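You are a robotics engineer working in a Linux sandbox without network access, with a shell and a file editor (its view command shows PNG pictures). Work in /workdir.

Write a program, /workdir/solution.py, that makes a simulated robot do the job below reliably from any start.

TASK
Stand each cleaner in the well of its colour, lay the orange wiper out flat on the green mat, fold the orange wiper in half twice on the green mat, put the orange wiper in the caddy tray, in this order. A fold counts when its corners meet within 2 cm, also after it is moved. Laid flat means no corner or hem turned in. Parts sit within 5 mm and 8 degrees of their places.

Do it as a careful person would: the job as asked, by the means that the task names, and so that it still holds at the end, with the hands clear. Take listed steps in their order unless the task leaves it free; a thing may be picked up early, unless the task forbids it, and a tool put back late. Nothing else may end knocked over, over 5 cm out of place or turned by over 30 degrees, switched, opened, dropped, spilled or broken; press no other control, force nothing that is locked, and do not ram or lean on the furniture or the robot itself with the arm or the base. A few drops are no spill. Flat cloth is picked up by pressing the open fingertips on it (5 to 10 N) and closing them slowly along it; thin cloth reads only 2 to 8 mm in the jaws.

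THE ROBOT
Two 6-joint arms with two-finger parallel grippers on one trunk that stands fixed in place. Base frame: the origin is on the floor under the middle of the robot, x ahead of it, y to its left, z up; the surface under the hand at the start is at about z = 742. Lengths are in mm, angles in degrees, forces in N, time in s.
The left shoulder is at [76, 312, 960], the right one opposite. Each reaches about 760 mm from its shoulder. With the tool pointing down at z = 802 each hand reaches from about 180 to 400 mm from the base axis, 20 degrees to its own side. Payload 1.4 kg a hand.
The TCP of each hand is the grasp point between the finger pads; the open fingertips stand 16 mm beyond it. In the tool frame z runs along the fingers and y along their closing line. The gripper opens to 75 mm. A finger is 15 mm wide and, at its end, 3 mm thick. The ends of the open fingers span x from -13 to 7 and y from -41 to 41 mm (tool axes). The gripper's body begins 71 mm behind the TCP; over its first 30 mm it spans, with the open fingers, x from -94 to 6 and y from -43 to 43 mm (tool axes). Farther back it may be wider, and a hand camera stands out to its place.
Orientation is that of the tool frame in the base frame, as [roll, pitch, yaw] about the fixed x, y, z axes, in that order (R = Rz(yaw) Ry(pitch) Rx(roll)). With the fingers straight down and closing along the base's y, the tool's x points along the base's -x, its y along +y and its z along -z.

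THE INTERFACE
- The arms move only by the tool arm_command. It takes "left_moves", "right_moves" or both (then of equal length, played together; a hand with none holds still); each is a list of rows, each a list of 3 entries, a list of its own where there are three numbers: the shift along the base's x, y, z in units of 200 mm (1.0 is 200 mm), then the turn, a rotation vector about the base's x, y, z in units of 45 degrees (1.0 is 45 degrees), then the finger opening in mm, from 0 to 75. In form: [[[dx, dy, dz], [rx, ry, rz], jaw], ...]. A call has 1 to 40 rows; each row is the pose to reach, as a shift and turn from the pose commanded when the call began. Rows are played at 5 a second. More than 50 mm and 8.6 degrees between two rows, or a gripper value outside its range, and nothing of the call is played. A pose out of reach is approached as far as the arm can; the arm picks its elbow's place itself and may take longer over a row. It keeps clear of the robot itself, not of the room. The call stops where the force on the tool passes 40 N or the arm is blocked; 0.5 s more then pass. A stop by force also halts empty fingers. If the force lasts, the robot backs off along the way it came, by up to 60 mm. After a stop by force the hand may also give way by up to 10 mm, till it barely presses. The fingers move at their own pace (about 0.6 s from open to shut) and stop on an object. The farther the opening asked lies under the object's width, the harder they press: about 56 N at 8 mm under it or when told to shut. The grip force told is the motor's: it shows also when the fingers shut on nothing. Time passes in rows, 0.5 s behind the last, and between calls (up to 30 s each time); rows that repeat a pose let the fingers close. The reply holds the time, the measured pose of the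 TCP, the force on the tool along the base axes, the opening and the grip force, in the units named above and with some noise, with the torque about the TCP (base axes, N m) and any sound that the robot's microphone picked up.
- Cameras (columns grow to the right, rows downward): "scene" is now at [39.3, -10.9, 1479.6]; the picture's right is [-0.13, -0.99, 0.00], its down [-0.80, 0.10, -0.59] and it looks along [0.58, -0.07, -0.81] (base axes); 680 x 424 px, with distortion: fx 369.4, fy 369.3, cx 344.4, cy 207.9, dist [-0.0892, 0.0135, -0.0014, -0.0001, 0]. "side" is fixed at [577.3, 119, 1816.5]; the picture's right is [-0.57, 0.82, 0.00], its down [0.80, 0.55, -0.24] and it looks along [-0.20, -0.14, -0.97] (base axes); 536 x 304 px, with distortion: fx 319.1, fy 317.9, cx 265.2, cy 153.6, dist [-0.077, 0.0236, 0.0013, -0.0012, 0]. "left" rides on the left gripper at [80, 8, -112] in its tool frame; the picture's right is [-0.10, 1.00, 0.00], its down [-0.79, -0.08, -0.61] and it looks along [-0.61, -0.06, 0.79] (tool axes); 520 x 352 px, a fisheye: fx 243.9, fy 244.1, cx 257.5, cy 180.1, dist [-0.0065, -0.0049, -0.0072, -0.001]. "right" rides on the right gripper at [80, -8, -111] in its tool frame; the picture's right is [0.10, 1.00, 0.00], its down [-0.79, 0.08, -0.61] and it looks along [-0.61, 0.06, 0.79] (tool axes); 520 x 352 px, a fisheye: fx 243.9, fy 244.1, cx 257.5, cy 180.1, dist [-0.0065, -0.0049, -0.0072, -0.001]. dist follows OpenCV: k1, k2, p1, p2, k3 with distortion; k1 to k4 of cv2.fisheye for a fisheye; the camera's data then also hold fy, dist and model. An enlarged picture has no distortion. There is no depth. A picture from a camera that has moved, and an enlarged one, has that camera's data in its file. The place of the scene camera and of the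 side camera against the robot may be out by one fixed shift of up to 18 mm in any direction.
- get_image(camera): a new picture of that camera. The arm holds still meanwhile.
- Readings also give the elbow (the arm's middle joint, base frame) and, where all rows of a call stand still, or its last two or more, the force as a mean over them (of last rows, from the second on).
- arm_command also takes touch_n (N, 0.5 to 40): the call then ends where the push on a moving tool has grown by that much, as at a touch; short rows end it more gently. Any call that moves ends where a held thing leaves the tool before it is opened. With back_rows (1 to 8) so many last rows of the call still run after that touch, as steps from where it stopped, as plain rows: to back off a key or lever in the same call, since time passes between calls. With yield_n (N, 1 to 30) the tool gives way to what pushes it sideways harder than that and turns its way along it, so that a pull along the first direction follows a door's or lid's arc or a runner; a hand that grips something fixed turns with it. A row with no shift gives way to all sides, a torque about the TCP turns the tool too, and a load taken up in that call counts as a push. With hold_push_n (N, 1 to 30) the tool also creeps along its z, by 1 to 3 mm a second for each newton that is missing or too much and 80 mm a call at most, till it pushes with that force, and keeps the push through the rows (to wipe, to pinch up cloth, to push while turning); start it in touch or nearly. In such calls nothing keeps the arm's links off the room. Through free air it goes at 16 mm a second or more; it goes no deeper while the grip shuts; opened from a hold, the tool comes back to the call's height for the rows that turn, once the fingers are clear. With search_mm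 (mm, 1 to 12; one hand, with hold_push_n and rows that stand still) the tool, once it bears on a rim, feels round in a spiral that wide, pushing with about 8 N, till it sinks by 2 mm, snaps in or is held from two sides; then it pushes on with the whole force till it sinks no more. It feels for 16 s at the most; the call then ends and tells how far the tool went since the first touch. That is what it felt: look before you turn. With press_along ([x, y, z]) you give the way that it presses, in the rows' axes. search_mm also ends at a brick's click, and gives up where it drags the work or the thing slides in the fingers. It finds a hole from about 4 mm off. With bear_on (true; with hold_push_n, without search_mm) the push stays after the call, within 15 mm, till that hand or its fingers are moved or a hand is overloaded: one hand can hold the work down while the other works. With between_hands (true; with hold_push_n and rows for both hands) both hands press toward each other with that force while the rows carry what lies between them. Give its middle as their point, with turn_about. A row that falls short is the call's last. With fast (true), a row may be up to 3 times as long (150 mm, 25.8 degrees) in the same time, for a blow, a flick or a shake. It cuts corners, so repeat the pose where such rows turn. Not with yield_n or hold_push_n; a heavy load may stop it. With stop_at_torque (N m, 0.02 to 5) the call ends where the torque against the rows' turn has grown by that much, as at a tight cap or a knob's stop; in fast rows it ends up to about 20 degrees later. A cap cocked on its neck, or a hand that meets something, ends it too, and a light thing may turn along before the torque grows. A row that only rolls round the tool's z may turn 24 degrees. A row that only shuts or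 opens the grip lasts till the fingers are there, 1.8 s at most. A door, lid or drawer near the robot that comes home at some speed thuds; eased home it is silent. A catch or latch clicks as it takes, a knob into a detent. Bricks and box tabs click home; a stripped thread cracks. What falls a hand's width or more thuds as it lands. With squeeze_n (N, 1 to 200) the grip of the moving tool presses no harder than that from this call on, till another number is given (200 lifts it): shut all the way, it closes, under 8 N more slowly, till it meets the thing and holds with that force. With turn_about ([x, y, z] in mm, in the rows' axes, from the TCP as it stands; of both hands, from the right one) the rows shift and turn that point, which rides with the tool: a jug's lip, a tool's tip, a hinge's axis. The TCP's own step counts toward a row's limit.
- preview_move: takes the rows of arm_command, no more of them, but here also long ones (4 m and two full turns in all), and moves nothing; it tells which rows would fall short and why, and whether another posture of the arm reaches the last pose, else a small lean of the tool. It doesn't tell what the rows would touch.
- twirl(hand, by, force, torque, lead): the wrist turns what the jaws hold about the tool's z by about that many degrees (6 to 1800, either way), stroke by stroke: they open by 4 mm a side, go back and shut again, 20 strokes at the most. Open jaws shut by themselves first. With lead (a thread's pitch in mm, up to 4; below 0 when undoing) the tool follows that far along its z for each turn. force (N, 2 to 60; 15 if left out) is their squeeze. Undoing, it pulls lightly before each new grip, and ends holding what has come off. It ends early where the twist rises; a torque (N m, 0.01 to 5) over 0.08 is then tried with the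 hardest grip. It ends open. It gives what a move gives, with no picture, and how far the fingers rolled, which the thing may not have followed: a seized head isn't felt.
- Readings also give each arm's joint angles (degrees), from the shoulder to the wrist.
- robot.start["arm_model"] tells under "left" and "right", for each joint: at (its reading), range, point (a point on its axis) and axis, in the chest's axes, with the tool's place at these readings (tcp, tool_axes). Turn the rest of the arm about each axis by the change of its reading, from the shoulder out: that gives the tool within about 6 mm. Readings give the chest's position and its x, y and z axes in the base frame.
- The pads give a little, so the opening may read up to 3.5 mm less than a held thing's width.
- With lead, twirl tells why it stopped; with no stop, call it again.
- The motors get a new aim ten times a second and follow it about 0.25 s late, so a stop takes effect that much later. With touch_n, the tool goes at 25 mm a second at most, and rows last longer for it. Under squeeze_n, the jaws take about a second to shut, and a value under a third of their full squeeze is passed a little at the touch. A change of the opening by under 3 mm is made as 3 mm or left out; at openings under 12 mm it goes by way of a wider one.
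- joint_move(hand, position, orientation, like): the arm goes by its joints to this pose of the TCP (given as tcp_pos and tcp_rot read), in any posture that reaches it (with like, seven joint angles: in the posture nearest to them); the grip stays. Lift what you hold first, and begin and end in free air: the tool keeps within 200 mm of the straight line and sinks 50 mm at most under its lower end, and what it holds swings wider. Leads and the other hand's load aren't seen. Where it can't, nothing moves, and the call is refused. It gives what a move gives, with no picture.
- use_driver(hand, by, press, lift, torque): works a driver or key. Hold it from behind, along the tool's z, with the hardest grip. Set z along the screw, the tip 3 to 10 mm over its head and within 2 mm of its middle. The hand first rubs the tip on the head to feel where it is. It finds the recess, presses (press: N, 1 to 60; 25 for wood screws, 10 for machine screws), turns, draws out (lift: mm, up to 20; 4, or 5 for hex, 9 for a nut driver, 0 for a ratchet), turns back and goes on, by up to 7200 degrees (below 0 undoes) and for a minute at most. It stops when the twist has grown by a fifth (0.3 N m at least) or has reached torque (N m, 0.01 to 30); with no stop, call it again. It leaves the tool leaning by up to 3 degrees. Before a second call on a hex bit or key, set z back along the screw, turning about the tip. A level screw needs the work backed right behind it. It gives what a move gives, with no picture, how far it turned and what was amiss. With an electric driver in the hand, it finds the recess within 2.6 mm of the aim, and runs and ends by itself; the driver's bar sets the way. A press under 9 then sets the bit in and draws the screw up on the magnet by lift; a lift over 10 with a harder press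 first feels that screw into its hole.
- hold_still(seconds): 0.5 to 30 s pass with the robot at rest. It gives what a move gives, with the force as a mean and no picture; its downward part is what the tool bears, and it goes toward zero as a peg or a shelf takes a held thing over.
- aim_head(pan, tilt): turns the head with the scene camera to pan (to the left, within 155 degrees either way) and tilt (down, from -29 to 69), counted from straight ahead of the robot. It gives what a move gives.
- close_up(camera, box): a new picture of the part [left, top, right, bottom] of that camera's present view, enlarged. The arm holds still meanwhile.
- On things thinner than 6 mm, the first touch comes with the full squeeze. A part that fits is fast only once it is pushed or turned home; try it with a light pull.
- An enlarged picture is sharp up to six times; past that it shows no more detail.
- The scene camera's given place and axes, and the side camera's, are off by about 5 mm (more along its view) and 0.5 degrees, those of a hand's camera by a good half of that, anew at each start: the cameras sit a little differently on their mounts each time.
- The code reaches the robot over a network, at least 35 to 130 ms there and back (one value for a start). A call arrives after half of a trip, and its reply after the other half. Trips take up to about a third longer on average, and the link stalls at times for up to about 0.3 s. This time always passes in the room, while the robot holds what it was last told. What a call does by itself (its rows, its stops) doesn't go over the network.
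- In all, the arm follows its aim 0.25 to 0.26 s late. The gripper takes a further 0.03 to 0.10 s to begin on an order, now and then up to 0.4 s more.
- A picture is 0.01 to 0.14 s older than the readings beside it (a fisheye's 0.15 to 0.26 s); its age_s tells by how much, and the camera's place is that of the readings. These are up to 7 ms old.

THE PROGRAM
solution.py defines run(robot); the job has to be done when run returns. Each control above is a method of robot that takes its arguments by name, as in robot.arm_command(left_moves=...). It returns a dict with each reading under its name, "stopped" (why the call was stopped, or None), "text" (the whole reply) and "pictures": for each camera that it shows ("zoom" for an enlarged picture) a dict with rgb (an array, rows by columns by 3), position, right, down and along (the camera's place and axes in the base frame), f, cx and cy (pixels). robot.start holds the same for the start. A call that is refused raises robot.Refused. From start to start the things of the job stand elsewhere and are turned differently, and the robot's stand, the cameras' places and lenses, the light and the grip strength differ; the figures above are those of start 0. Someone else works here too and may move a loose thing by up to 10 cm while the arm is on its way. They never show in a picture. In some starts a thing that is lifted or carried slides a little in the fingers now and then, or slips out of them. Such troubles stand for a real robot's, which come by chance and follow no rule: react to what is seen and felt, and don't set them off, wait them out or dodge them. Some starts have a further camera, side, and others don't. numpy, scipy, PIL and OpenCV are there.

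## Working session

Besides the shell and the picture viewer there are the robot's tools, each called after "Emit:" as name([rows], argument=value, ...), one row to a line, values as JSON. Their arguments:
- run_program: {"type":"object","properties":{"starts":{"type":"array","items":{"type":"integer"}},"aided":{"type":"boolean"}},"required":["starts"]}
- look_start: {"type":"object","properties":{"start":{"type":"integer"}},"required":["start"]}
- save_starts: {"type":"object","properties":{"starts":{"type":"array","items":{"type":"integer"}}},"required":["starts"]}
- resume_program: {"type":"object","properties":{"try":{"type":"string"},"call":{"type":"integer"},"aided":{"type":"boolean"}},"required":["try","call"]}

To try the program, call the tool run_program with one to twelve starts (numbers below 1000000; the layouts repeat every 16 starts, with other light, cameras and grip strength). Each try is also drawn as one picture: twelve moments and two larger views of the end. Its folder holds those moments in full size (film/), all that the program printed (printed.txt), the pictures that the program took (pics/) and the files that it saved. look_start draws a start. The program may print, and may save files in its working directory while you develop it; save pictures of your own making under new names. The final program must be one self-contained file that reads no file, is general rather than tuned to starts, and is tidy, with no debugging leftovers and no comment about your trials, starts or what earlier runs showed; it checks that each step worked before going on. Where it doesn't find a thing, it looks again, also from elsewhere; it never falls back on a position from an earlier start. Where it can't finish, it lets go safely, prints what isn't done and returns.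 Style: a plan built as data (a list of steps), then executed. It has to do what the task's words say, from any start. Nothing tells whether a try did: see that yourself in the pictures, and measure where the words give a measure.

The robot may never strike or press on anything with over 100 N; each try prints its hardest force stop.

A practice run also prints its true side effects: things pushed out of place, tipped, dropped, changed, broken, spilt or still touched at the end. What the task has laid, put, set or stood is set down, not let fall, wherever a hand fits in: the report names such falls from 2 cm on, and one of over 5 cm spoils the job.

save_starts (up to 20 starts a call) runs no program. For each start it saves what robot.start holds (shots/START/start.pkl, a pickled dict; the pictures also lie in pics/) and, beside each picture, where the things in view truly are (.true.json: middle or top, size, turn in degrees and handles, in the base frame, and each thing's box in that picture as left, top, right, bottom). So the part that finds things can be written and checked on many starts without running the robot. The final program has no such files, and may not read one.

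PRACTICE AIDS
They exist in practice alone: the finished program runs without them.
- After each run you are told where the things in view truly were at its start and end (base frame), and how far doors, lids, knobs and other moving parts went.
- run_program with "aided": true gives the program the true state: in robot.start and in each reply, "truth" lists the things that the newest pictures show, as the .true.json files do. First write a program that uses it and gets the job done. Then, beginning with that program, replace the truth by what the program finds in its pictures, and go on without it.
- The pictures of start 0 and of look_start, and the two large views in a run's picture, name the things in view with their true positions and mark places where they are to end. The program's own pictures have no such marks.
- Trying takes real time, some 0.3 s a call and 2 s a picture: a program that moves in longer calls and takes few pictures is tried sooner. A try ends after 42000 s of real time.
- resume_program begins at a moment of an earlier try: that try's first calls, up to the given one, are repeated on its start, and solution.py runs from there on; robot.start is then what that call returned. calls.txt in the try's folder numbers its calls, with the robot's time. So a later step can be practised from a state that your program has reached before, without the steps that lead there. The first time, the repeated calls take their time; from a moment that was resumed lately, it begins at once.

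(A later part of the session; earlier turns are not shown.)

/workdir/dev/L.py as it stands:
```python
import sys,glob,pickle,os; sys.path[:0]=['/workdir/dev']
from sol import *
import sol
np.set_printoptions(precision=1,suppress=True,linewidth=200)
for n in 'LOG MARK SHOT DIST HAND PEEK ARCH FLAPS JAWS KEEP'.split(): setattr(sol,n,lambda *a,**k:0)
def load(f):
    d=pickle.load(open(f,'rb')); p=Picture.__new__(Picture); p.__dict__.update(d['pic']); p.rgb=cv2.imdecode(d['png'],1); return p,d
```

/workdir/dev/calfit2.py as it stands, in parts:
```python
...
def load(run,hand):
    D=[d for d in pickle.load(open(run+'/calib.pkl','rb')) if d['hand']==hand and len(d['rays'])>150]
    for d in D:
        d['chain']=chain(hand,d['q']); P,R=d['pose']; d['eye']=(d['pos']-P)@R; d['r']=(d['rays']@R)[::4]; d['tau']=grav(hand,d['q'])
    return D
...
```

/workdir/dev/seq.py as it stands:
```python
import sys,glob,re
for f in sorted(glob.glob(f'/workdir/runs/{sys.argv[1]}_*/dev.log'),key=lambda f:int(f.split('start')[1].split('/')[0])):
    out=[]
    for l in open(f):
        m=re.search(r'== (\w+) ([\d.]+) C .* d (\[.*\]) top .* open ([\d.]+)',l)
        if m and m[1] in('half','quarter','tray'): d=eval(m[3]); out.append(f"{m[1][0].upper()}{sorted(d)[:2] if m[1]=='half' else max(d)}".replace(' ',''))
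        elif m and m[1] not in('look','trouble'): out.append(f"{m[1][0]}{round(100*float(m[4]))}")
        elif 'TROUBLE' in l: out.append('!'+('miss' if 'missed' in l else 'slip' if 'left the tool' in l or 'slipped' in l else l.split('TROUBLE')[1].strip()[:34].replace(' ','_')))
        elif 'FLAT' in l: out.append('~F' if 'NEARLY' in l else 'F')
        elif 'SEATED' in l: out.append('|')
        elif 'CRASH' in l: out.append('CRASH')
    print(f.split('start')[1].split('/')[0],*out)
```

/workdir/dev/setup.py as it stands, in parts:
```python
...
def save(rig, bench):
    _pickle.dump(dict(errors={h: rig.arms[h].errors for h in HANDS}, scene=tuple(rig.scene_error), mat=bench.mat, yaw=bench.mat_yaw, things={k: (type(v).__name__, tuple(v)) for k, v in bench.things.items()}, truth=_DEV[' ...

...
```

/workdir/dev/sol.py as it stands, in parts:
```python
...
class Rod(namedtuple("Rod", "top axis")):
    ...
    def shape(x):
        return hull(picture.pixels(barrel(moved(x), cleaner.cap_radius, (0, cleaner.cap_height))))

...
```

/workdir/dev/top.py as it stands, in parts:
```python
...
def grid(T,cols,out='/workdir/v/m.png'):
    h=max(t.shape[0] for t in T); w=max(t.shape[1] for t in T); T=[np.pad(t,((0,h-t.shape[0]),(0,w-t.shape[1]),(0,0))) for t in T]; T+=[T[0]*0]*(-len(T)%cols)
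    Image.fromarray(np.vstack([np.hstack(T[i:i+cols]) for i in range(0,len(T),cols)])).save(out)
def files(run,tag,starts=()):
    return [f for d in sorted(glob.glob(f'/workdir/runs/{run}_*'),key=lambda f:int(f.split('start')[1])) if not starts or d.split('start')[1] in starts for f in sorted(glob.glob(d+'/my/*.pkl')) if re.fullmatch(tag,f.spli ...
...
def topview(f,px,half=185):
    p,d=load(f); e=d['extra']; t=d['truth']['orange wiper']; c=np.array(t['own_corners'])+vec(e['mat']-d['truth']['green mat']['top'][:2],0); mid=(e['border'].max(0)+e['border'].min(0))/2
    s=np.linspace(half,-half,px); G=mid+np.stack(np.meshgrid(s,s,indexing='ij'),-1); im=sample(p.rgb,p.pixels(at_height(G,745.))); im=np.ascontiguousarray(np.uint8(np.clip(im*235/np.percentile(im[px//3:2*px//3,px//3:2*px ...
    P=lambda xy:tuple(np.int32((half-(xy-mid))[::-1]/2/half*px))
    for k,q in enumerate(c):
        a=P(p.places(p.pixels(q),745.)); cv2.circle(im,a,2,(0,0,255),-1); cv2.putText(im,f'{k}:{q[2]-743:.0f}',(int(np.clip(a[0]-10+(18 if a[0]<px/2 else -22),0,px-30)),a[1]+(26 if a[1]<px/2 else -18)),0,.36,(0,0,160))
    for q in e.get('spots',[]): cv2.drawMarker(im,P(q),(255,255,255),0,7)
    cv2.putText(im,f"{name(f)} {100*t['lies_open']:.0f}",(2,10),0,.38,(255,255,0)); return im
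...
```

Emit:
run_program(starts=[64,65,66,67,68,69,70,71,72,73,74,75], aided=true)

```text
start 64: the program ran to its end; ended at 651 s after 271 calls; force stops 0; side effects: none; picture: runs/058_start64/film.png
truly, at the start (base frame, mm): contact cleaner can middle [615.0, 213.0, 802.0], turned 18.0 degrees; alcohol bottle middle [652.0, 84.0, 790.0], turned 108.0 degrees; swab tube middle [548.0, 140.0, 785.0], turned -62.0 degrees; grease pen middle [538.0, 192.0, 795.0], turned -80.0 degrees; orange wiper middle [439.0, -210.0, 762.0], its own corners [[526.0, -153.0, 743.0], [497.0, -240.0, 743.0], [386.0, -220.0, 743.0], [422.0, -129.0, 752.0]], 26% lying open; green mat top [410.0, -145.0, 742.0], turned 90.0 degrees; caddy tray top [344.0, 180.0, 744.0], turned 90.0 degrees; blue lead middle [344.0, 483.0, 743.0]; black lead middle [344.0, 381.0, 743.0]; brown lead middle [344.0, 585.0, 743.0]; blue plug middle [472.0, 459.0, 746.0], turned -90.0 degrees; blue plug middle [472.0, 507.0, 746.0], turned -90.0 degrees; black plug middle [472.0, 405.0, 746.0], turned -90.0 degrees; brown plug middle [472.0, 561.0, 746.0], turned -90.0 degrees; black plug middle [472.0, 357.0, 746.0], turned -90.0 degrees; brown plug middle [472.0, 609.0, 746.0], turned -90.0 degrees
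truly, at the end (base frame, mm): contact cleaner can middle [615.0, 213.0, 802.0], turned 18.0 degrees; alcohol bottle middle [652.0, 84.0, 790.0], turned 108.0 degrees; swab tube middle [548.0, 140.0, 785.0], turned -62.0 degrees; grease pen middle [538.0, 192.0, 795.0], turned -80.0 degrees; orange wiper middle [393.0, -112.0, 745.0], its own corners [[247.0, 34.0, 743.0], [528.0, 20.0, 761.0], [538.0, -243.0, 753.0], [270.0, -255.0, 743.0]], 95% lying open; green mat top [410.0, -145.0, 742.0], turned 90.0 degrees; caddy tray top [344.0, 180.0, 744.0], turned 90.0 degrees; blue lead middle [344.0, 483.0, 743.0]; brown lead middle [344.0, 585.0, 743.0]; black lead middle [344.0, 381.0, 743.0]; blue plug middle [472.0, 507.0, 746.0], turned -90.0 degrees; blue plug middle [472.0, 459.0, 746.0], turned -90.0 degrees; blue work t-shirt middle [424.0, -666.0, 786.0], its own corners (two of the hem, then the upper outer ends) [[522.0, -709.0, 742.0], [490.0, -690.0, 741.0], [520.0, -626.0, 770.0], [520.0, -641.0, 744.0]], the middle of its top edge [365.0, -645.0, 819.0], 12% lying open; brown plug middle [472.0, 561.0, 746.0], turned -90.0 degrees; black plug middle [472.0, 405.0, 746.0], turned -90.0 degrees; brown plug middle [472.0, 609.0, 746.0], turned -90.0 degrees

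start 65: the program ran to its end; ended at 614 s after 292 calls; force stops 0; side effects: none; picture: runs/058_start65/film.png
truly, at the start (base frame, mm): contact cleaner can middle [619.0, -45.0, 802.0], turned 47.0 degrees; alcohol bottle middle [634.0, 82.0, 790.0], turned 151.0 degrees; swab tube middle [627.0, -135.0, 785.0], turned 178.0 degrees; grease pen middle [486.0, 128.0, 795.0], turned -60.0 degrees; orange wiper middle [339.0, -208.0, 759.0], its own corners [[448.0, -200.0, 746.0], [380.0, -253.0, 743.0], [254.0, -195.0, 745.0], [343.0, -118.0, 757.0]], 27% lying open; green mat top [360.0, -245.0, 742.0], turned 90.0 degrees; caddy tray top [294.0, 80.0, 744.0], turned 90.0 degrees; blue lead middle [294.0, 383.0, 743.0]; brown lead middle [294.0, 485.0, 743.0]; blue plug middle [422.0, 407.0, 746.0], turned -90.0 degrees; brown plug middle [422.0, 461.0, 746.0], turned -90.0 degrees; blue plug middle [422.0, 359.0, 746.0], turned -90.0 degrees; black lead middle [294.0, 281.0, 743.0]; brown plug middle [422.0, 509.0, 746.0], turned -90.0 degrees; black plug middle [422.0, 305.0, 746.0], turned -90.0 degrees; black plug middle [422.0, 257.0, 746.0], turned -90.0 degrees
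truly, at the end (base frame, mm): contact cleaner can middle [619.0, -45.0, 802.0], turned 47.0 degrees; alcohol bottle middle [634.0, 82.0, 790.0], turned 151.0 degrees; swab tube middle [627.0, -135.0, 785.0], turned 178.0 degrees; grease pen middle [486.0, 128.0, 795.0], turned -60.0 degrees; orange wiper middle [386.0, -196.0, 745.0], its own corners [[521.0, -341.0, 757.0], [255.0, -332.0, 756.0], [247.0, -46.0, 749.0], [532.0, -71.0, 759.0]], 94% lying open; green mat top [360.0, -245.0, 742.0], turned 90.0 degrees; caddy tray top [294.0, 80.0, 744.0], turned 90.0 degrees; brown lead middle [294.0, 485.0, 743.0]; blue lead middle [294.0, 383.0, 743.0]; brown plug middle [422.0, 461.0, 746.0], turned -90.0 degrees; brown plug middle [422.0, 509.0, 746.0], turned -90.0 degrees; blue plug middle [422.0, 407.0, 746.0], turned -90.0 degrees; blue plug middle [422.0, 359.0, 746.0], turned -90.0 degrees; black lead middle [294.0, 281.0, 743.0]; black plug middle [422.0, 305.0, 746.0], turned -90.0 degrees; black plug middle [422.0, 257.0, 746.0], turned -90.0 degrees

start 66: the program ran to its end; ended at 636 s after 277 calls; force stops 0; side effects: none; picture: runs/058_start66/film.png
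truly, at the start (base frame, mm): contact cleaner can middle [621.0, 71.0, 802.0], turned 49.0 degrees; alcohol bottle middle [662.0, -186.0, 790.0], turned -121.0 degrees; swab tube middle [610.0, -21.0, 785.0], turned -82.0 degrees; grease pen middle [540.0, 108.0, 795.0], turned -113.0 degrees; orange wiper middle [430.0, -224.0, 759.0], its own corners [[546.0, -219.0, 745.0], [480.0, -278.0, 743.0], [341.0, -205.0, 744.0], [394.0, -110.0, 752.0]], 30% lying open; green mat top [410.0, -245.0, 742.0], turned 90.0 degrees; caddy tray top [344.0, 80.0, 744.0], turned 90.0 degrees; blue lead middle [344.0, 383.0, 743.0]; brown lead middle [344.0, 485.0, 743.0]; black lead middle [344.0, 281.0, 743.0]; blue plug middle [472.0, 407.0, 746.0], turned -90.0 degrees; brown plug middle [472.0, 461.0, 746.0], turned -90.0 degrees; blue plug middle [472.0, 359.0, 746.0], turned -90.0 degrees; brown plug middle [472.0, 509.0, 746.0], turned -90.0 degrees; black plug middle [472.0, 305.0, 746.0], turned -90.0 degrees; black plug middle [472.0, 257.0, 746.0], turned -90.0 degrees
truly, at the end (base frame, mm): contact cleaner can middle [621.0, 71.0, 802.0], turned 49.0 degrees; alcohol bottle middle [662.0, -186.0, 790.0], turned -121.0 degrees; swab tube middle [610.0, -21.0, 785.0], turned -82.0 degrees; grease pen middle [540.0, 108.0, 795.0], turned -113.0 degrees; orange wiper middle [349.0, -443.0, 757.0], its own corners [[365.0, -365.0, 771.0], [258.0, -405.0, 751.0], [356.0, -379.0, 743.0], [306.0, -438.0, 769.0]], 21% lying open; green mat top [410.0, -245.0, 742.0], turned 90.0 degrees; caddy tray top [344.0, 80.0, 744.0], turned 90.0 degrees; brown lead middle [344.0, 485.0, 743.0]; blue lead middle [344.0, 383.0, 743.0]; brown plug middle [472.0, 509.0, 746.0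], turned -90.0 degrees; brown plug middle [472.0, 461.0, 746.0], turned -90.0 degrees; blue plug middle [472.0, 407.0, 746.0], turned -90.0 degrees; blue plug middle [472.0, 359.0, 746.0], turned -90.0 degrees; black lead middle [344.0, 281.0, 743.0]; black plug middle [472.0, 305.0, 746.0], turned -90.0 degrees; blue work t-shirt middle [424.0, -766.0, 786.0], its own corners (two of the hem, then the upper outer ends) [[522.0, -809.0, 742.0], [490.0, -790.0, 741.0], [520.0, -726.0, 770.0], [520.0, -741.0, 744.0]], the middle of its top edge [365.0, -745.0, 819.0], 12% lying open

start 67: the program ran to its end; ended at 630 s after 252 calls; force stops 0; side effects: none; picture: runs/058_start67/film.png
truly, at the start (base frame, mm): contact cleaner can middle [503.0, 42.0, 802.0], turned 78.0 degrees; alcohol bottle middle [603.0, 73.0, 790.0], turned 135.0 degrees; swab tube middle [517.0, 159.0, 785.0], turned -176.0 degrees; grease pen middle [502.0, 112.0, 795.0], turned -76.0 degrees; orange wiper middle [415.0, -214.0, 759.0], its own corners [[509.0, -150.0, 743.0], [477.0, -241.0, 743.0], [357.0, -245.0, 743.0], [383.0, -133.0, 766.0]], 29% lying open; green mat top [360.0, -195.0, 742.0], turned 90.0 degrees; caddy tray top [294.0, 130.0, 744.0], turned 90.0 degrees; blue lead middle [294.0, 433.0, 743.0]; brown lead middle [294.0, 535.0, 743.0]; black lead middle [294.0, 331.0, 743.0]; blue plug middle [422.0, 457.0, 746.0], turned -90.0 degrees; blue plug middle [422.0, 409.0, 746.0], turned -90.0 degrees; brown plug middle [422.0, 511.0, 746.0], turned -90.0 degrees; black plug middle [422.0, 355.0, 746.0], turned -90.0 degrees; brown plug middle [422.0, 559.0, 746.0], turned -90.0 degrees; black plug middle [422.0, 307.0, 746.0], turned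 -90.0 degrees
truly, at the end (base frame, mm): contact cleaner can middle [502.0, 42.0, 802.0], turned 79.0 degrees; alcohol bottle middle [603.0, 73.0, 790.0], turned 135.0 degrees; swab tube middle [517.0, 159.0, 785.0], turned -176.0 degrees; grease pen middle [502.0, 112.0, 795.0], turned -76.0 degrees; orange wiper middle [401.0, -144.0, 746.0], its own corners [[491.0, -292.0, 756.0], [284.0, -258.0, 743.0], [268.0, -44.0, 746.0], [453.0, -83.0, 768.0]], 69% lying open; green mat top [360.0, -195.0, 742.0], turned 90.0 degrees; caddy tray top [294.0, 130.0, 744.0], turned 90.0 degrees; brown lead middle [294.0, 535.0, 743.0]; blue lead middle [294.0, 433.0, 743.0]; brown plug middle [422.0, 511.0, 746.0], turned -90.0 degrees; blue plug middle [422.0, 457.0, 746.0], turned -90.0 degrees; brown plug middle [422.0, 559.0, 746.0], turned -90.0 degrees; blue plug middle [422.0, 409.0, 746.0], turned -90.0 degrees; black lead middle [294.0, 331.0, 743.0]; black plug middle [422.0, 355.0, 746.0], turned -90.0 degrees; black plug middle [422.0, 307.0, 746.0], turned -90.0 degrees

start 68: the program ran to its end; ended at 637 s after 271 calls; force stops 0; side effects: none; picture: runs/058_start68/film.png
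truly, at the start (base frame, mm): contact cleaner can middle [597.0, 49.0, 802.0], turned 171.0 degrees; alcohol bottle middle [563.0, 124.0, 790.0], turned -55.0 degrees; swab tube middle [652.0, 206.0, 785.0], turned 133.0 degrees; grease pen middle [546.0, 229.0, 795.0], turned -71.0 degrees; orange wiper middle [374.0, -259.0, 764.0], its own corners [[440.0, -171.0, 743.0], [433.0, -275.0, 743.0], [349.0, -303.0, 743.0], [384.0, -199.0, 774.0]], 25% lying open; green mat top [360.0, -195.0, 742.0], turned 90.0 degrees; caddy tray top [294.0, 130.0, 744.0], turned 90.0 degrees; blue lead middle [294.0, 433.0, 743.0]; brown lead middle [294.0, 535.0, 743.0]; black lead middle [294.0, 331.0, 743.0]; blue plug middle [422.0, 457.0, 746.0], turned -90.0 degrees; blue plug middle [422.0, 409.0, 746.0], turned -90.0 degrees; brown plug middle [422.0, 511.0, 746.0], turned -90.0 degrees; black plug middle [422.0, 355.0, 746.0], turned -90.0 degrees; brown plug middle [422.0, 559.0, 746.0], turned -90.0 degrees; black plug middle [422.0, 307.0, 746.0], turned -90.0 degrees
truly, at the end (base frame, mm): contact cleaner can middle [597.0, 49.0, 802.0], turned 171.0 degrees; alcohol bottle middle [563.0, 124.0, 790.0], turned -55.0 degrees; swab tube middle [652.0, 206.0, 785.0], turned 133.0 degrees; grease pen middle [546.0, 229.0, 795.0], turned -71.0 degrees; orange wiper middle [418.0, -149.0, 747.0], its own corners [[530.0, -291.0, 776.0], [472.0, -26.0, 746.0], [268.0, -11.0, 754.0], [339.0, -257.0, 746.0]], 76% lying open; green mat top [360.0, -195.0, 742.0], turned 90.0 degrees; caddy tray top [294.0, 130.0, 744.0], turned 90.0 degrees; brown lead middle [294.0, 535.0, 743.0]; blue lead middle [294.0, 433.0, 743.0]; brown plug middle [422.0, 511.0, 746.0],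 turned -90.0 degrees; blue plug middle [422.0, 457.0, 746.0], turned -90.0 degrees; brown plug middle [422.0, 559.0, 746.0], turned -90.0 degrees; blue plug middle [422.0, 409.0, 746.0], turned -90.0 degrees; black lead middle [294.0, 331.0, 743.0]; black plug middle [422.0, 355.0, 746.0], turned -90.0 degrees; blue work t-shirt middle [374.0, -716.0, 786.0], its own corners (two of the hem, then the upper outer ends) [[472.0, -759.0, 742.0], [440.0, -740.0, 741.0], [470.0, -676.0, 770.0], [470.0, -691.0, 744.0]], the middle of its top edge [315.0, -695.0, 819.0], 12% lying open

start 69: the program ran to its end; ended at 308 s after 162 calls; force stops 0; side effects: none; picture: runs/058_start69/film.png
truly, at the start (base frame, mm): contact cleaner can middle [640.0, 17.0, 802.0], turned 154.0 degrees; alcohol bottle middle [683.0, 239.0, 790.0], turned -113.0 degrees; swab tube middle [545.0, 164.0, 785.0], turned 22.0 degrees; grease pen middle [657.0, 170.0, 795.0], turned -68.0 degrees; orange wiper middle [361.0, -152.0, 758.0], its own corners [[442.0, -71.0, 743.0], [426.0, -159.0, 743.0], [303.0, -197.0, 743.0], [318.0, -79.0, 757.0]], 27% lying open; green mat top [410.0, -145.0, 742.0], turned 90.0 degrees; caddy tray top [344.0, 180.0, 744.0], turned 90.0 degrees; cleaning caddy middle [375.0, 180.0, 759.0], turned -90.0 degrees; black lead middle [344.0, 381.0, 743.0]; black plug middle [472.0, 357.0, 746.0], turned -90.0 degrees; black plug middle [472.0, 405.0, 746.0], turned -90.0 degrees; blue lead middle [344.0, 483.0, 743.0]; blue plug middle [472.0, 459.0, 746.0], turned -90.0 degrees; blue plug middle [472.0, 507.0, 746.0], turned -90.0 degrees; brown plug middle [472.0, 561.0, 746.0], turned -90.0 degrees; brown lead middle [344.0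, 585.0, 743.0]
truly, at the end (base frame, mm): contact cleaner can middle [640.0, 17.0, 802.0], turned 154.0 degrees; alcohol bottle middle [683.0, 239.0, 790.0], turned -113.0 degrees; swab tube middle [545.0, 164.0, 785.0], turned 22.0 degrees; grease pen middle [657.0, 170.0, 795.0], turned -68.0 degrees; orange wiper middle [346.0, 169.0, 748.0], its own corners [[415.0, 98.0, 749.0], [414.0, 102.0, 751.0], [416.0, 106.0, 745.0], [416.0, 100.0, 747.0]], 26% lying open; green mat top [410.0, -145.0, 742.0], turned 90.0 degrees; caddy tray top [344.0, 180.0, 744.0], turned 90.0 degrees; blue lead middle [344.0, 483.0, 743.0]; brown lead middle [344.0, 585.0, 743.0]; black lead middle [344.0, 381.0, 743.0]; blue plug middle [472.0, 507.0, 746.0], turned -90.0 degrees; blue plug middle [472.0, 459.0, 746.0], turned -90.0 degrees; blue work t-shirt middle [424.0, -666.0, 786.0], its own corners (two of the hem, then the upper outer ends) [[522.0, -709.0, 742.0], [490.0, -690.0, 741.0], [520.0, -626.0, 770.0], [520.0, -641.0, 744.0]], the middle of its top edge [365.0, -645.0, 819.0], 12% lying open; brown plug middle [472.0, 561.0, 746.0], turned -90.0 degrees; black plug middle [472.0, 405.0, 746.0], turned -90.0 degrees; brown plug middle [472.0, 609.0, 746.0], turned -90.0 degrees

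start 70: the program ran to its end; ended at 617 s after 275 calls; force stops 0; side effects: none; picture: runs/058_start70/film.png
truly, at the start (base frame, mm): contact cleaner can middle [587.0, 210.0, 802.0], turned 2.0 degrees; alcohol bottle middle [613.0, 109.0, 790.0], turned 24.0 degrees; swab tube middle [500.0, 162.0, 785.0], turned -124.0 degrees; grease pen middle [533.0, 257.0, 795.0], turned -83.0 degrees; orange wiper middle [363.0, -131.0, 758.0], its own corners [[467.0, -79.0, 747.0], [430.0, -154.0, 743.0], [305.0, -154.0, 743.0], [248.0, -85.0, 743.0]], 30% lying open; green mat top [360.0, -145.0, 742.0], turned 90.0 degrees; caddy tray top [294.0, 180.0, 744.0], turned 90.0 degrees; blue lead middle [294.0, 483.0, 743.0]; black lead middle [294.0, 381.0, 743.0]; brown lead middle [294.0, 585.0, 743.0]; blue plug middle [422.0, 459.0, 746.0], turned -90.0 degrees; blue plug middle [422.0, 507.0, 746.0], turned -90.0 degrees; black plug middle [422.0, 405.0, 746.0], turned -90.0 degrees; brown plug middle [422.0, 561.0, 746.0], turned -90.0 degrees; black plug middle [422.0, 357.0, 746.0], turned -90.0 degrees; brown plug middle [422.0, 609.0, 746.0], turned -90.0 degrees
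truly, at the end (base frame, mm): contact cleaner can middle [587.0, 210.0, 802.0], turned 2.0 degrees; alcohol bottle middle [613.0, 109.0, 790.0], turned 24.0 degrees; swab tube middle [500.0, 162.0, 785.0], turned -124.0 degrees; grease pen middle [533.0, 257.0, 795.0], turned -83.0 degrees; orange wiper middle [384.0, -103.0, 748.0], its own corners [[314.0, -177.0, 749.0], [528.0, -218.0, 743.0], [507.0, 41.0, 750.0], [248.0, -1.0, 755.0]], 77% lying open; green mat top [360.0, -145.0, 742.0], turned 90.0 degrees; caddy tray top [294.0, 180.0, 744.0], turned 90.0 degrees; blue lead middle [294.0, 483.0, 743.0]; brown lead middle [294.0, 585.0, 743.0]; black lead middle [294.0, 381.0, 743.0]; blue plug middle [422.0, 507.0, 746.0], turned -90.0 degrees; blue plug middle [422.0, 459.0, 746.0], turned -90.0 degrees; brown plug middle [422.0, 561.0, 746.0], turned -90.0 degrees; black plug middle [422.0, 405.0, 746.0], turned -90.0 degrees; blue work t-shirt middle [374.0, -666.0, 786.0], its own corners (two of the hem, then the upper outer ends) [[473.0, -709.0, 742.0], [440.0, -690.0, 741.0], [471.0, -626.0, 770.0], [470.0, -641.0, 744.0]], the middle of its top edge [315.0, -645.0, 819.0], 12% lying open; brown plug middle [422.0, 609.0, 746.0], turned -90.0 degrees

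start 71: the program ran to its end; ended at 614 s after 260 calls; force stops 0; side effects: none; picture: runs/058_start71/film.png
truly, at the start (base frame, mm): contact cleaner can middle [645.0, 67.0, 802.0], turned -102.0 degrees; alcohol bottle middle [666.0, 193.0, 790.0], turned 33.0 degrees; swab tube middle [633.0, 260.0, 785.0], turned -95.0 degrees; grease pen middle [547.0, 226.0, 795.0], turned -104.0 degrees; orange wiper middle [417.0, -176.0, 760.0], its own corners [[520.0, -158.0, 743.0], [464.0, -223.0, 743.0], [378.0, -210.0, 743.0], [403.0, -65.0, 752.0]], 25% lying open; green mat top [410.0, -145.0, 742.0], turned 90.0 degrees; caddy tray top [344.0, 180.0, 744.0], turned 90.0 degrees; cleaning caddy middle [375.0, 180.0, 759.0], turned -90.0 degrees; black lead middle [344.0, 381.0, 743.0]; black plug middle [472.0, 357.0, 746.0], turned -90.0 degrees; black plug middle [472.0, 405.0, 746.0], turned -90.0 degrees; blue lead middle [344.0, 483.0, 743.0]; blue plug middle [472.0, 459.0, 746.0], turned -90.0 degrees; blue plug middle [472.0, 507.0, 746.0], turned -90.0 degrees; brown plug middle [472.0, 561.0, 746.0], turned -90.0 degrees
truly, at the end (base frame, mm): contact cleaner can middle [645.0, 67.0, 802.0], turned -102.0 degrees; alcohol bottle middle [666.0, 193.0, 790.0], turned 33.0 degrees; swab tube middle [633.0, 260.0, 785.0], turned -95.0 degrees; grease pen middle [547.0, 226.0, 795.0], turned -104.0 degrees; orange wiper middle [453.0, -79.0, 752.0], its own corners [[323.0, -206.0, 745.0], [341.0, -25.0, 767.0], [531.0, -27.0, 760.0], [536.0, -165.0, 774.0]], 53% lying open; green mat top [410.0, -145.0, 742.0], turned 90.0 degrees; caddy tray top [344.0, 180.0, 744.0], turned 90.0 degrees; blue lead middle [344.0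, 483.0, 743.0]; brown lead middle [344.0, 585.0, 743.0]; black lead middle [344.0, 381.0, 743.0]; blue plug middle [472.0, 507.0, 746.0], turned -90.0 degrees; blue plug middle [472.0, 459.0, 746.0], turned -90.0 degrees; brown plug middle [472.0, 561.0, 746.0], turned -90.0 degrees; blue work t-shirt middle [424.0, -666.0, 786.0], its own corners (two of the hem, then the upper outer ends) [[522.0, -709.0, 742.0], [490.0, -690.0, 741.0], [520.0, -626.0, 770.0], [520.0, -641.0, 744.0]], the middle of its top edge [365.0, -645.0, 819.0], 12% lying open; black plug middle [472.0, 405.0, 746.0], turned -90.0 degrees; brown plug middle [472.0, 609.0, 746.0], turned -90.0 degrees

start 72: the program ran to its end; ended at 660 s after 292 calls; force stops 0; side effects: none; picture: runs/058_start72/film.png
truly, at the start (base frame, mm): contact cleaner can middle [688.0, 130.0, 802.0], turned 134.0 degrees; alcohol bottle middle [607.0, 211.0, 790.0], turned -26.0 degrees; swab tube middle [502.0, 162.0, 785.0], turned -116.0 degrees; grease pen middle [617.0, 310.0, 795.0], turned -88.0 degrees; orange wiper middle [334.0, -63.0, 764.0], its own corners [[382.0, 26.0, 750.0], [389.0, -71.0, 743.0], [308.0, -124.0, 743.0], [319.0, 15.0, 789.0]], 21% lying open; green mat top [360.0, -95.0, 742.0], turned 90.0 degrees; caddy tray top [294.0, 230.0, 744.0], turned 90.0 degrees; blue lead middle [294.0, 533.0, 743.0]; black lead middle [294.0, 431.0, 743.0]; brown lead middle [294.0, 635.0, 743.0]; blue plug middle [422.0, 509.0, 746.0], turned -90.0 degrees; black plug middle [422.0, 455.0, 746.0], turned -90.0 degrees; blue plug middle [422.0, 557.0, 746.0], turned -90.0 degrees; black plug middle [422.0, 407.0, 746.0], turned -90.0 degrees; brown plug middle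 [422.0, 611.0, 746.0], turned -90.0 degrees; brown plug middle [422.0, 659.0, 746.0], turned -90.0 degrees
truly, at the end (base frame, mm): contact cleaner can middle [688.0, 130.0, 802.0], turned 134.0 degrees; alcohol bottle middle [607.0, 211.0, 790.0], turned -26.0 degrees; swab tube middle [502.0, 162.0, 785.0], turned -116.0 degrees; grease pen middle [617.0, 310.0, 795.0], turned -88.0 degrees; orange wiper middle [383.0, -118.0, 744.0], its own corners [[254.0, -280.0, 743.0], [541.0, -241.0, 747.0], [521.0, 27.0, 746.0], [227.0, 12.0, 744.0]], 95% lying open; green mat top [360.0, -95.0, 742.0], turned 90.0 degrees; caddy tray top [294.0, 230.0, 744.0], turned 90.0 degrees; blue lead middle [294.0, 533.0, 743.0]; blue work t-shirt middle [374.0, -616.0, 786.0], its own corners (two of the hem, then the upper outer ends) [[472.0, -659.0, 742.0], [440.0, -640.0, 741.0], [470.0, -576.0, 770.0], [470.0, -591.0, 744.0]], the middle of its top edge [315.0, -595.0, 819.0], 12% lying open; black lead middle [294.0, 431.0, 743.0]; blue plug middle [422.0, 509.0, 746.0], turned -90.0 degrees; black plug middle [422.0, 455.0, 746.0], turned -90.0 degrees; blue plug middle [422.0, 557.0, 746.0], turned -90.0 degrees; brown lead middle [294.0, 635.0, 743.0]; black plug middle [422.0, 407.0, 746.0], turned -90.0 degrees; brown plug middle [422.0, 611.0, 746.0], turned -90.0 degrees

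start 73: the program ran to its end; ended at 618 s after 273 calls; force stops 0; side effects: none; picture: runs/058_start73/film.png
truly, at the start (base frame, mm): contact cleaner can middle [624.0, 85.0, 802.0], turned 12.0 degrees; alcohol bottle middle [555.0, 56.0, 790.0], turned 8.0 degrees; swab tube middle [574.0, 169.0, 785.0], turned -34.0 degrees; grease pen middle [667.0, 160.0, 795.0], turned -120.0 degrees; orange wiper middle [423.0, -177.0, 762.0], its own corners [[484.0, -103.0, 751.0], [480.0, -197.0, 743.0], [365.0, -209.0, 743.0], [421.0, -99.0, 752.0]], 22% lying open; green mat top [410.0, -195.0, 742.0], turned 90.0 degrees; caddy tray top [344.0, 130.0, 744.0], turned 90.0 degrees; blue lead middle [344.0, 433.0, 743.0]; brown lead middle [344.0, 535.0, 743.0]; black lead middle [344.0, 331.0, 743.0]; blue plug middle [472.0, 457.0, 746.0], turned -90.0 degrees; blue plug middle [472.0, 409.0, 746.0], turned -90.0 degrees; brown plug middle [472.0, 511.0, 746.0], turned -90.0 degrees; black plug middle [472.0, 355.0, 746.0], turned -90.0 degrees; brown plug middle [472.0, 559.0, 746.0], turned -90.0 degrees; black plug middle [472.0, 307.0, 746.0], turned -90.0 degrees
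truly, at the end (base frame, mm): contact cleaner can middle [624.0, 85.0, 802.0], turned 12.0 degrees; alcohol bottle middle [555.0, 56.0, 790.0], turned 8.0 degrees; swab tube middle [574.0, 169.0, 785.0], turned -34.0 degrees; grease pen middle [667.0, 160.0, 795.0], turned -120.0 degrees; orange wiper middle [368.0, -83.0, 752.0], its own corners [[285.0, -172.0, 749.0], [292.0, -160.0, 743.0], [480.0, -149.0, 743.0], [451.0, -149.0, 744.0]], 38% lying open; green mat top [410.0, -195.0, 742.0], turned 90.0 degrees; caddy tray top [344.0, 130.0, 744.0], turned 90.0 degrees; brown lead middle [344.0, 535.0, 743.0]; blue lead middle [344.0, 433.0, 743.0]; brown plug middle [472.0, 511.0, 746.0], turned -90.0 degrees; blue plug middle [472.0, 457.0, 746.0], turned -90.0 degrees; black lead middle [344.0, 331.0, 743.0]; brown plug middle [472.0, 559.0, 746.0], turned -90.0 degrees; blue plug middle [472.0, 409.0, 746.0], turned -90.0 degrees; black plug middle [472.0, 355.0, 746.0], turned -90.0 degrees; blue work t-shirt middle [424.0, -716.0, 786.0], its own corners (two of the hem, then the upper outer ends) [[522.0, -759.0, 742.0], [490.0, -740.0, 741.0], [520.0, -676.0, 770.0], [520.0, -691.0, 744.0]], the middle of its top edge [365.0, -695.0, 819.0], 12% lying open

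start 74: the program ran to its end; ended at 472 s after 218 calls; force stops 0; side effects: none; picture: runs/058_start74/film.png
truly, at the start (base frame, mm): contact cleaner can middle [686.0, -32.0, 802.0], turned 31.0 degrees; alcohol bottle middle [716.0, 134.0, 790.0], turned -144.0 degrees; swab tube middle [542.0, 122.0, 785.0], turned -55.0 degrees; grease pen middle [527.0, 227.0, 795.0], turned -98.0 degrees; orange wiper middle [358.0, -252.0, 759.0], its own corners [[478.0, -240.0, 743.0], [410.0, -305.0, 743.0], [278.0, -251.0, 743.0], [297.0, -155.0, 743.0]], 29% lying open; green mat top [360.0, -195.0, 742.0], turned 90.0 degrees; caddy tray top [294.0, 130.0, 744.0], turned 90.0 degrees; blue lead middle [294.0, 433.0, 743.0]; brown lead middle [294.0, 535.0, 743.0]; black lead middle [294.0, 331.0, 743.0]; blue plug middle [422.0, 457.0, 746.0], turned -90.0 degrees; blue plug middle [422.0, 409.0, 746.0], turned -90.0 degrees; brown plug middle [422.0, 511.0, 746.0], turned -90.0 degrees; black plug middle [422.0, 355.0, 746.0], turned -90.0 degrees; brown plug middle [422.0, 559.0, 746.0], turned -90.0 degrees; black plug middle [422.0, 307.0, 746.0], turned -90.0 degrees
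truly, at the end (base frame, mm): contact cleaner can middle [686.0, -32.0, 802.0], turned 31.0 degrees; alcohol bottle middle [716.0, 134.0, 790.0], turned -144.0 degrees; swab tube middle [542.0, 122.0, 785.0], turned -55.0 degrees; grease pen middle [527.0, 227.0, 795.0], turned -98.0 degrees; orange wiper middle [363.0, -126.0, 748.0], its own corners [[324.0, -210.0, 743.0], [342.0, -216.0, 751.0], [320.0, -220.0, 743.0], [309.0, -203.0, 743.0]], 26% lying open; green mat top [360.0, -195.0, 742.0], turned 90.0 degrees; caddy tray top [294.0, 130.0, 744.0], turned 90.0 degrees; brown lead middle [294.0, 535.0, 743.0]; blue lead middle [294.0, 433.0, 743.0]; brown plug middle [422.0, 511.0, 746.0], turned -90.0 degrees; blue plug middle [422.0, 457.0, 746.0], turned -90.0 degrees; brown plug middle [422.0, 559.0, 746.0], turned -90.0 degrees; blue plug middle [422.0, 409.0, 746.0], turned -90.0 degrees; black lead middle [294.0, 331.0, 743.0]; black plug middle [422.0, 355.0, 746.0], turned -90.0 degrees; blue work t-shirt middle [374.0, -716.0, 786.0], its own corners (two of the hem, then the upper outer ends) [[473.0, -759.0, 742.0], [440.0, -740.0, 741.0], [471.0, -676.0, 770.0], [470.0, -691.0, 744.0]], the middle of its top edge [315.0, -695.0, 819.0], 12% lying open

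start 75: the program ran to its end; ended at 616 s after 277 calls; force stops 0; side effects: none; picture: runs/058_start75/film.png
truly, at the start (base frame, mm): contact cleaner can middle [611.0, 264.0, 802.0], turned -97.0 degrees; alcohol bottle middle [505.0, 226.0, 790.0], turned -3.0 degrees; swab tube middle [613.0, 140.0, 785.0], turned 56.0 degrees; grease pen middle [596.0, 347.0, 795.0], turned -112.0 degrees; orange wiper middle [417.0, -51.0, 760.0], its own corners [[508.0, -3.0, 756.0], [471.0, -87.0, 743.0], [354.0, -55.0, 743.0], [382.0, 34.0, 744.0]], 23% lying open; green mat top [360.0, -45.0, 742.0], turned 90.0 degrees; caddy tray top [294.0, 280.0, 744.0], turned 90.0 degrees; cleaning caddy middle [325.0, 280.0, 759.0], turned -90.0 degrees; black lead middle [294.0, 481.0, 743.0]; black plug middle [422.0, 457.0, 746.0], turned -90.0 degrees; black plug middle [422.0, 505.0, 746.0], turned -90.0 degrees; blue plug middle [422.0, 559.0, 746.0], turned -90.0 degrees; blue lead middle [294.0, 583.0, 743.0]; blue plug middle [422.0, 607.0, 746.0], turned -90.0 degrees
truly, at the end (base frame, mm): contact cleaner can middle [611.0, 264.0, 802.0], turned -97.0 degrees; alcohol bottle middle [505.0, 226.0, 790.0], turned -3.0 degrees; swab tube middle [613.0, 140.0, 785.0], turned 56.0 degrees; grease pen middle [596.0, 347.0, 795.0], turned -112.0 degrees; orange wiper middle [382.0, -89.0, 744.0], its own corners [[518.0, 61.0, 744.0], [531.0, -212.0, 744.0], [248.0, -247.0, 743.0], [226.0, 44.0, 743.0]], 96% lying open; green mat top [360.0, -45.0, 742.0], turned 90.0 degrees; caddy tray top [294.0, 280.0, 744.0], turned 90.0 degrees; blue work t-shirt middle [374.0, -566.0, 786.0], its own corners (two of the hem, then the upper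 outer ends) [[472.0, -609.0, 742.0], [440.0, -590.0, 741.0], [470.0, -526.0, 770.0], [470.0, -541.0, 744.0]], the middle of its top edge [315.0, -545.0, 819.0], 12% lying open; black lead middle [294.0, 481.0, 743.0]; blue lead middle [294.0, 583.0, 743.0]; black plug middle [422.0, 505.0, 746.0], turned -90.0 degrees; black plug middle [422.0, 457.0, 746.0], turned -90.0 degrees; blue plug middle [422.0, 559.0, 746.0], turned -90.0 degrees; blue plug middle [422.0, 607.0, 746.0], turned -90.0 degrees; brown lead middle [294.0, 685.0, 743.0]; brown plug middle [422.0, 661.0, 746.0], turned -90.0 degrees
```

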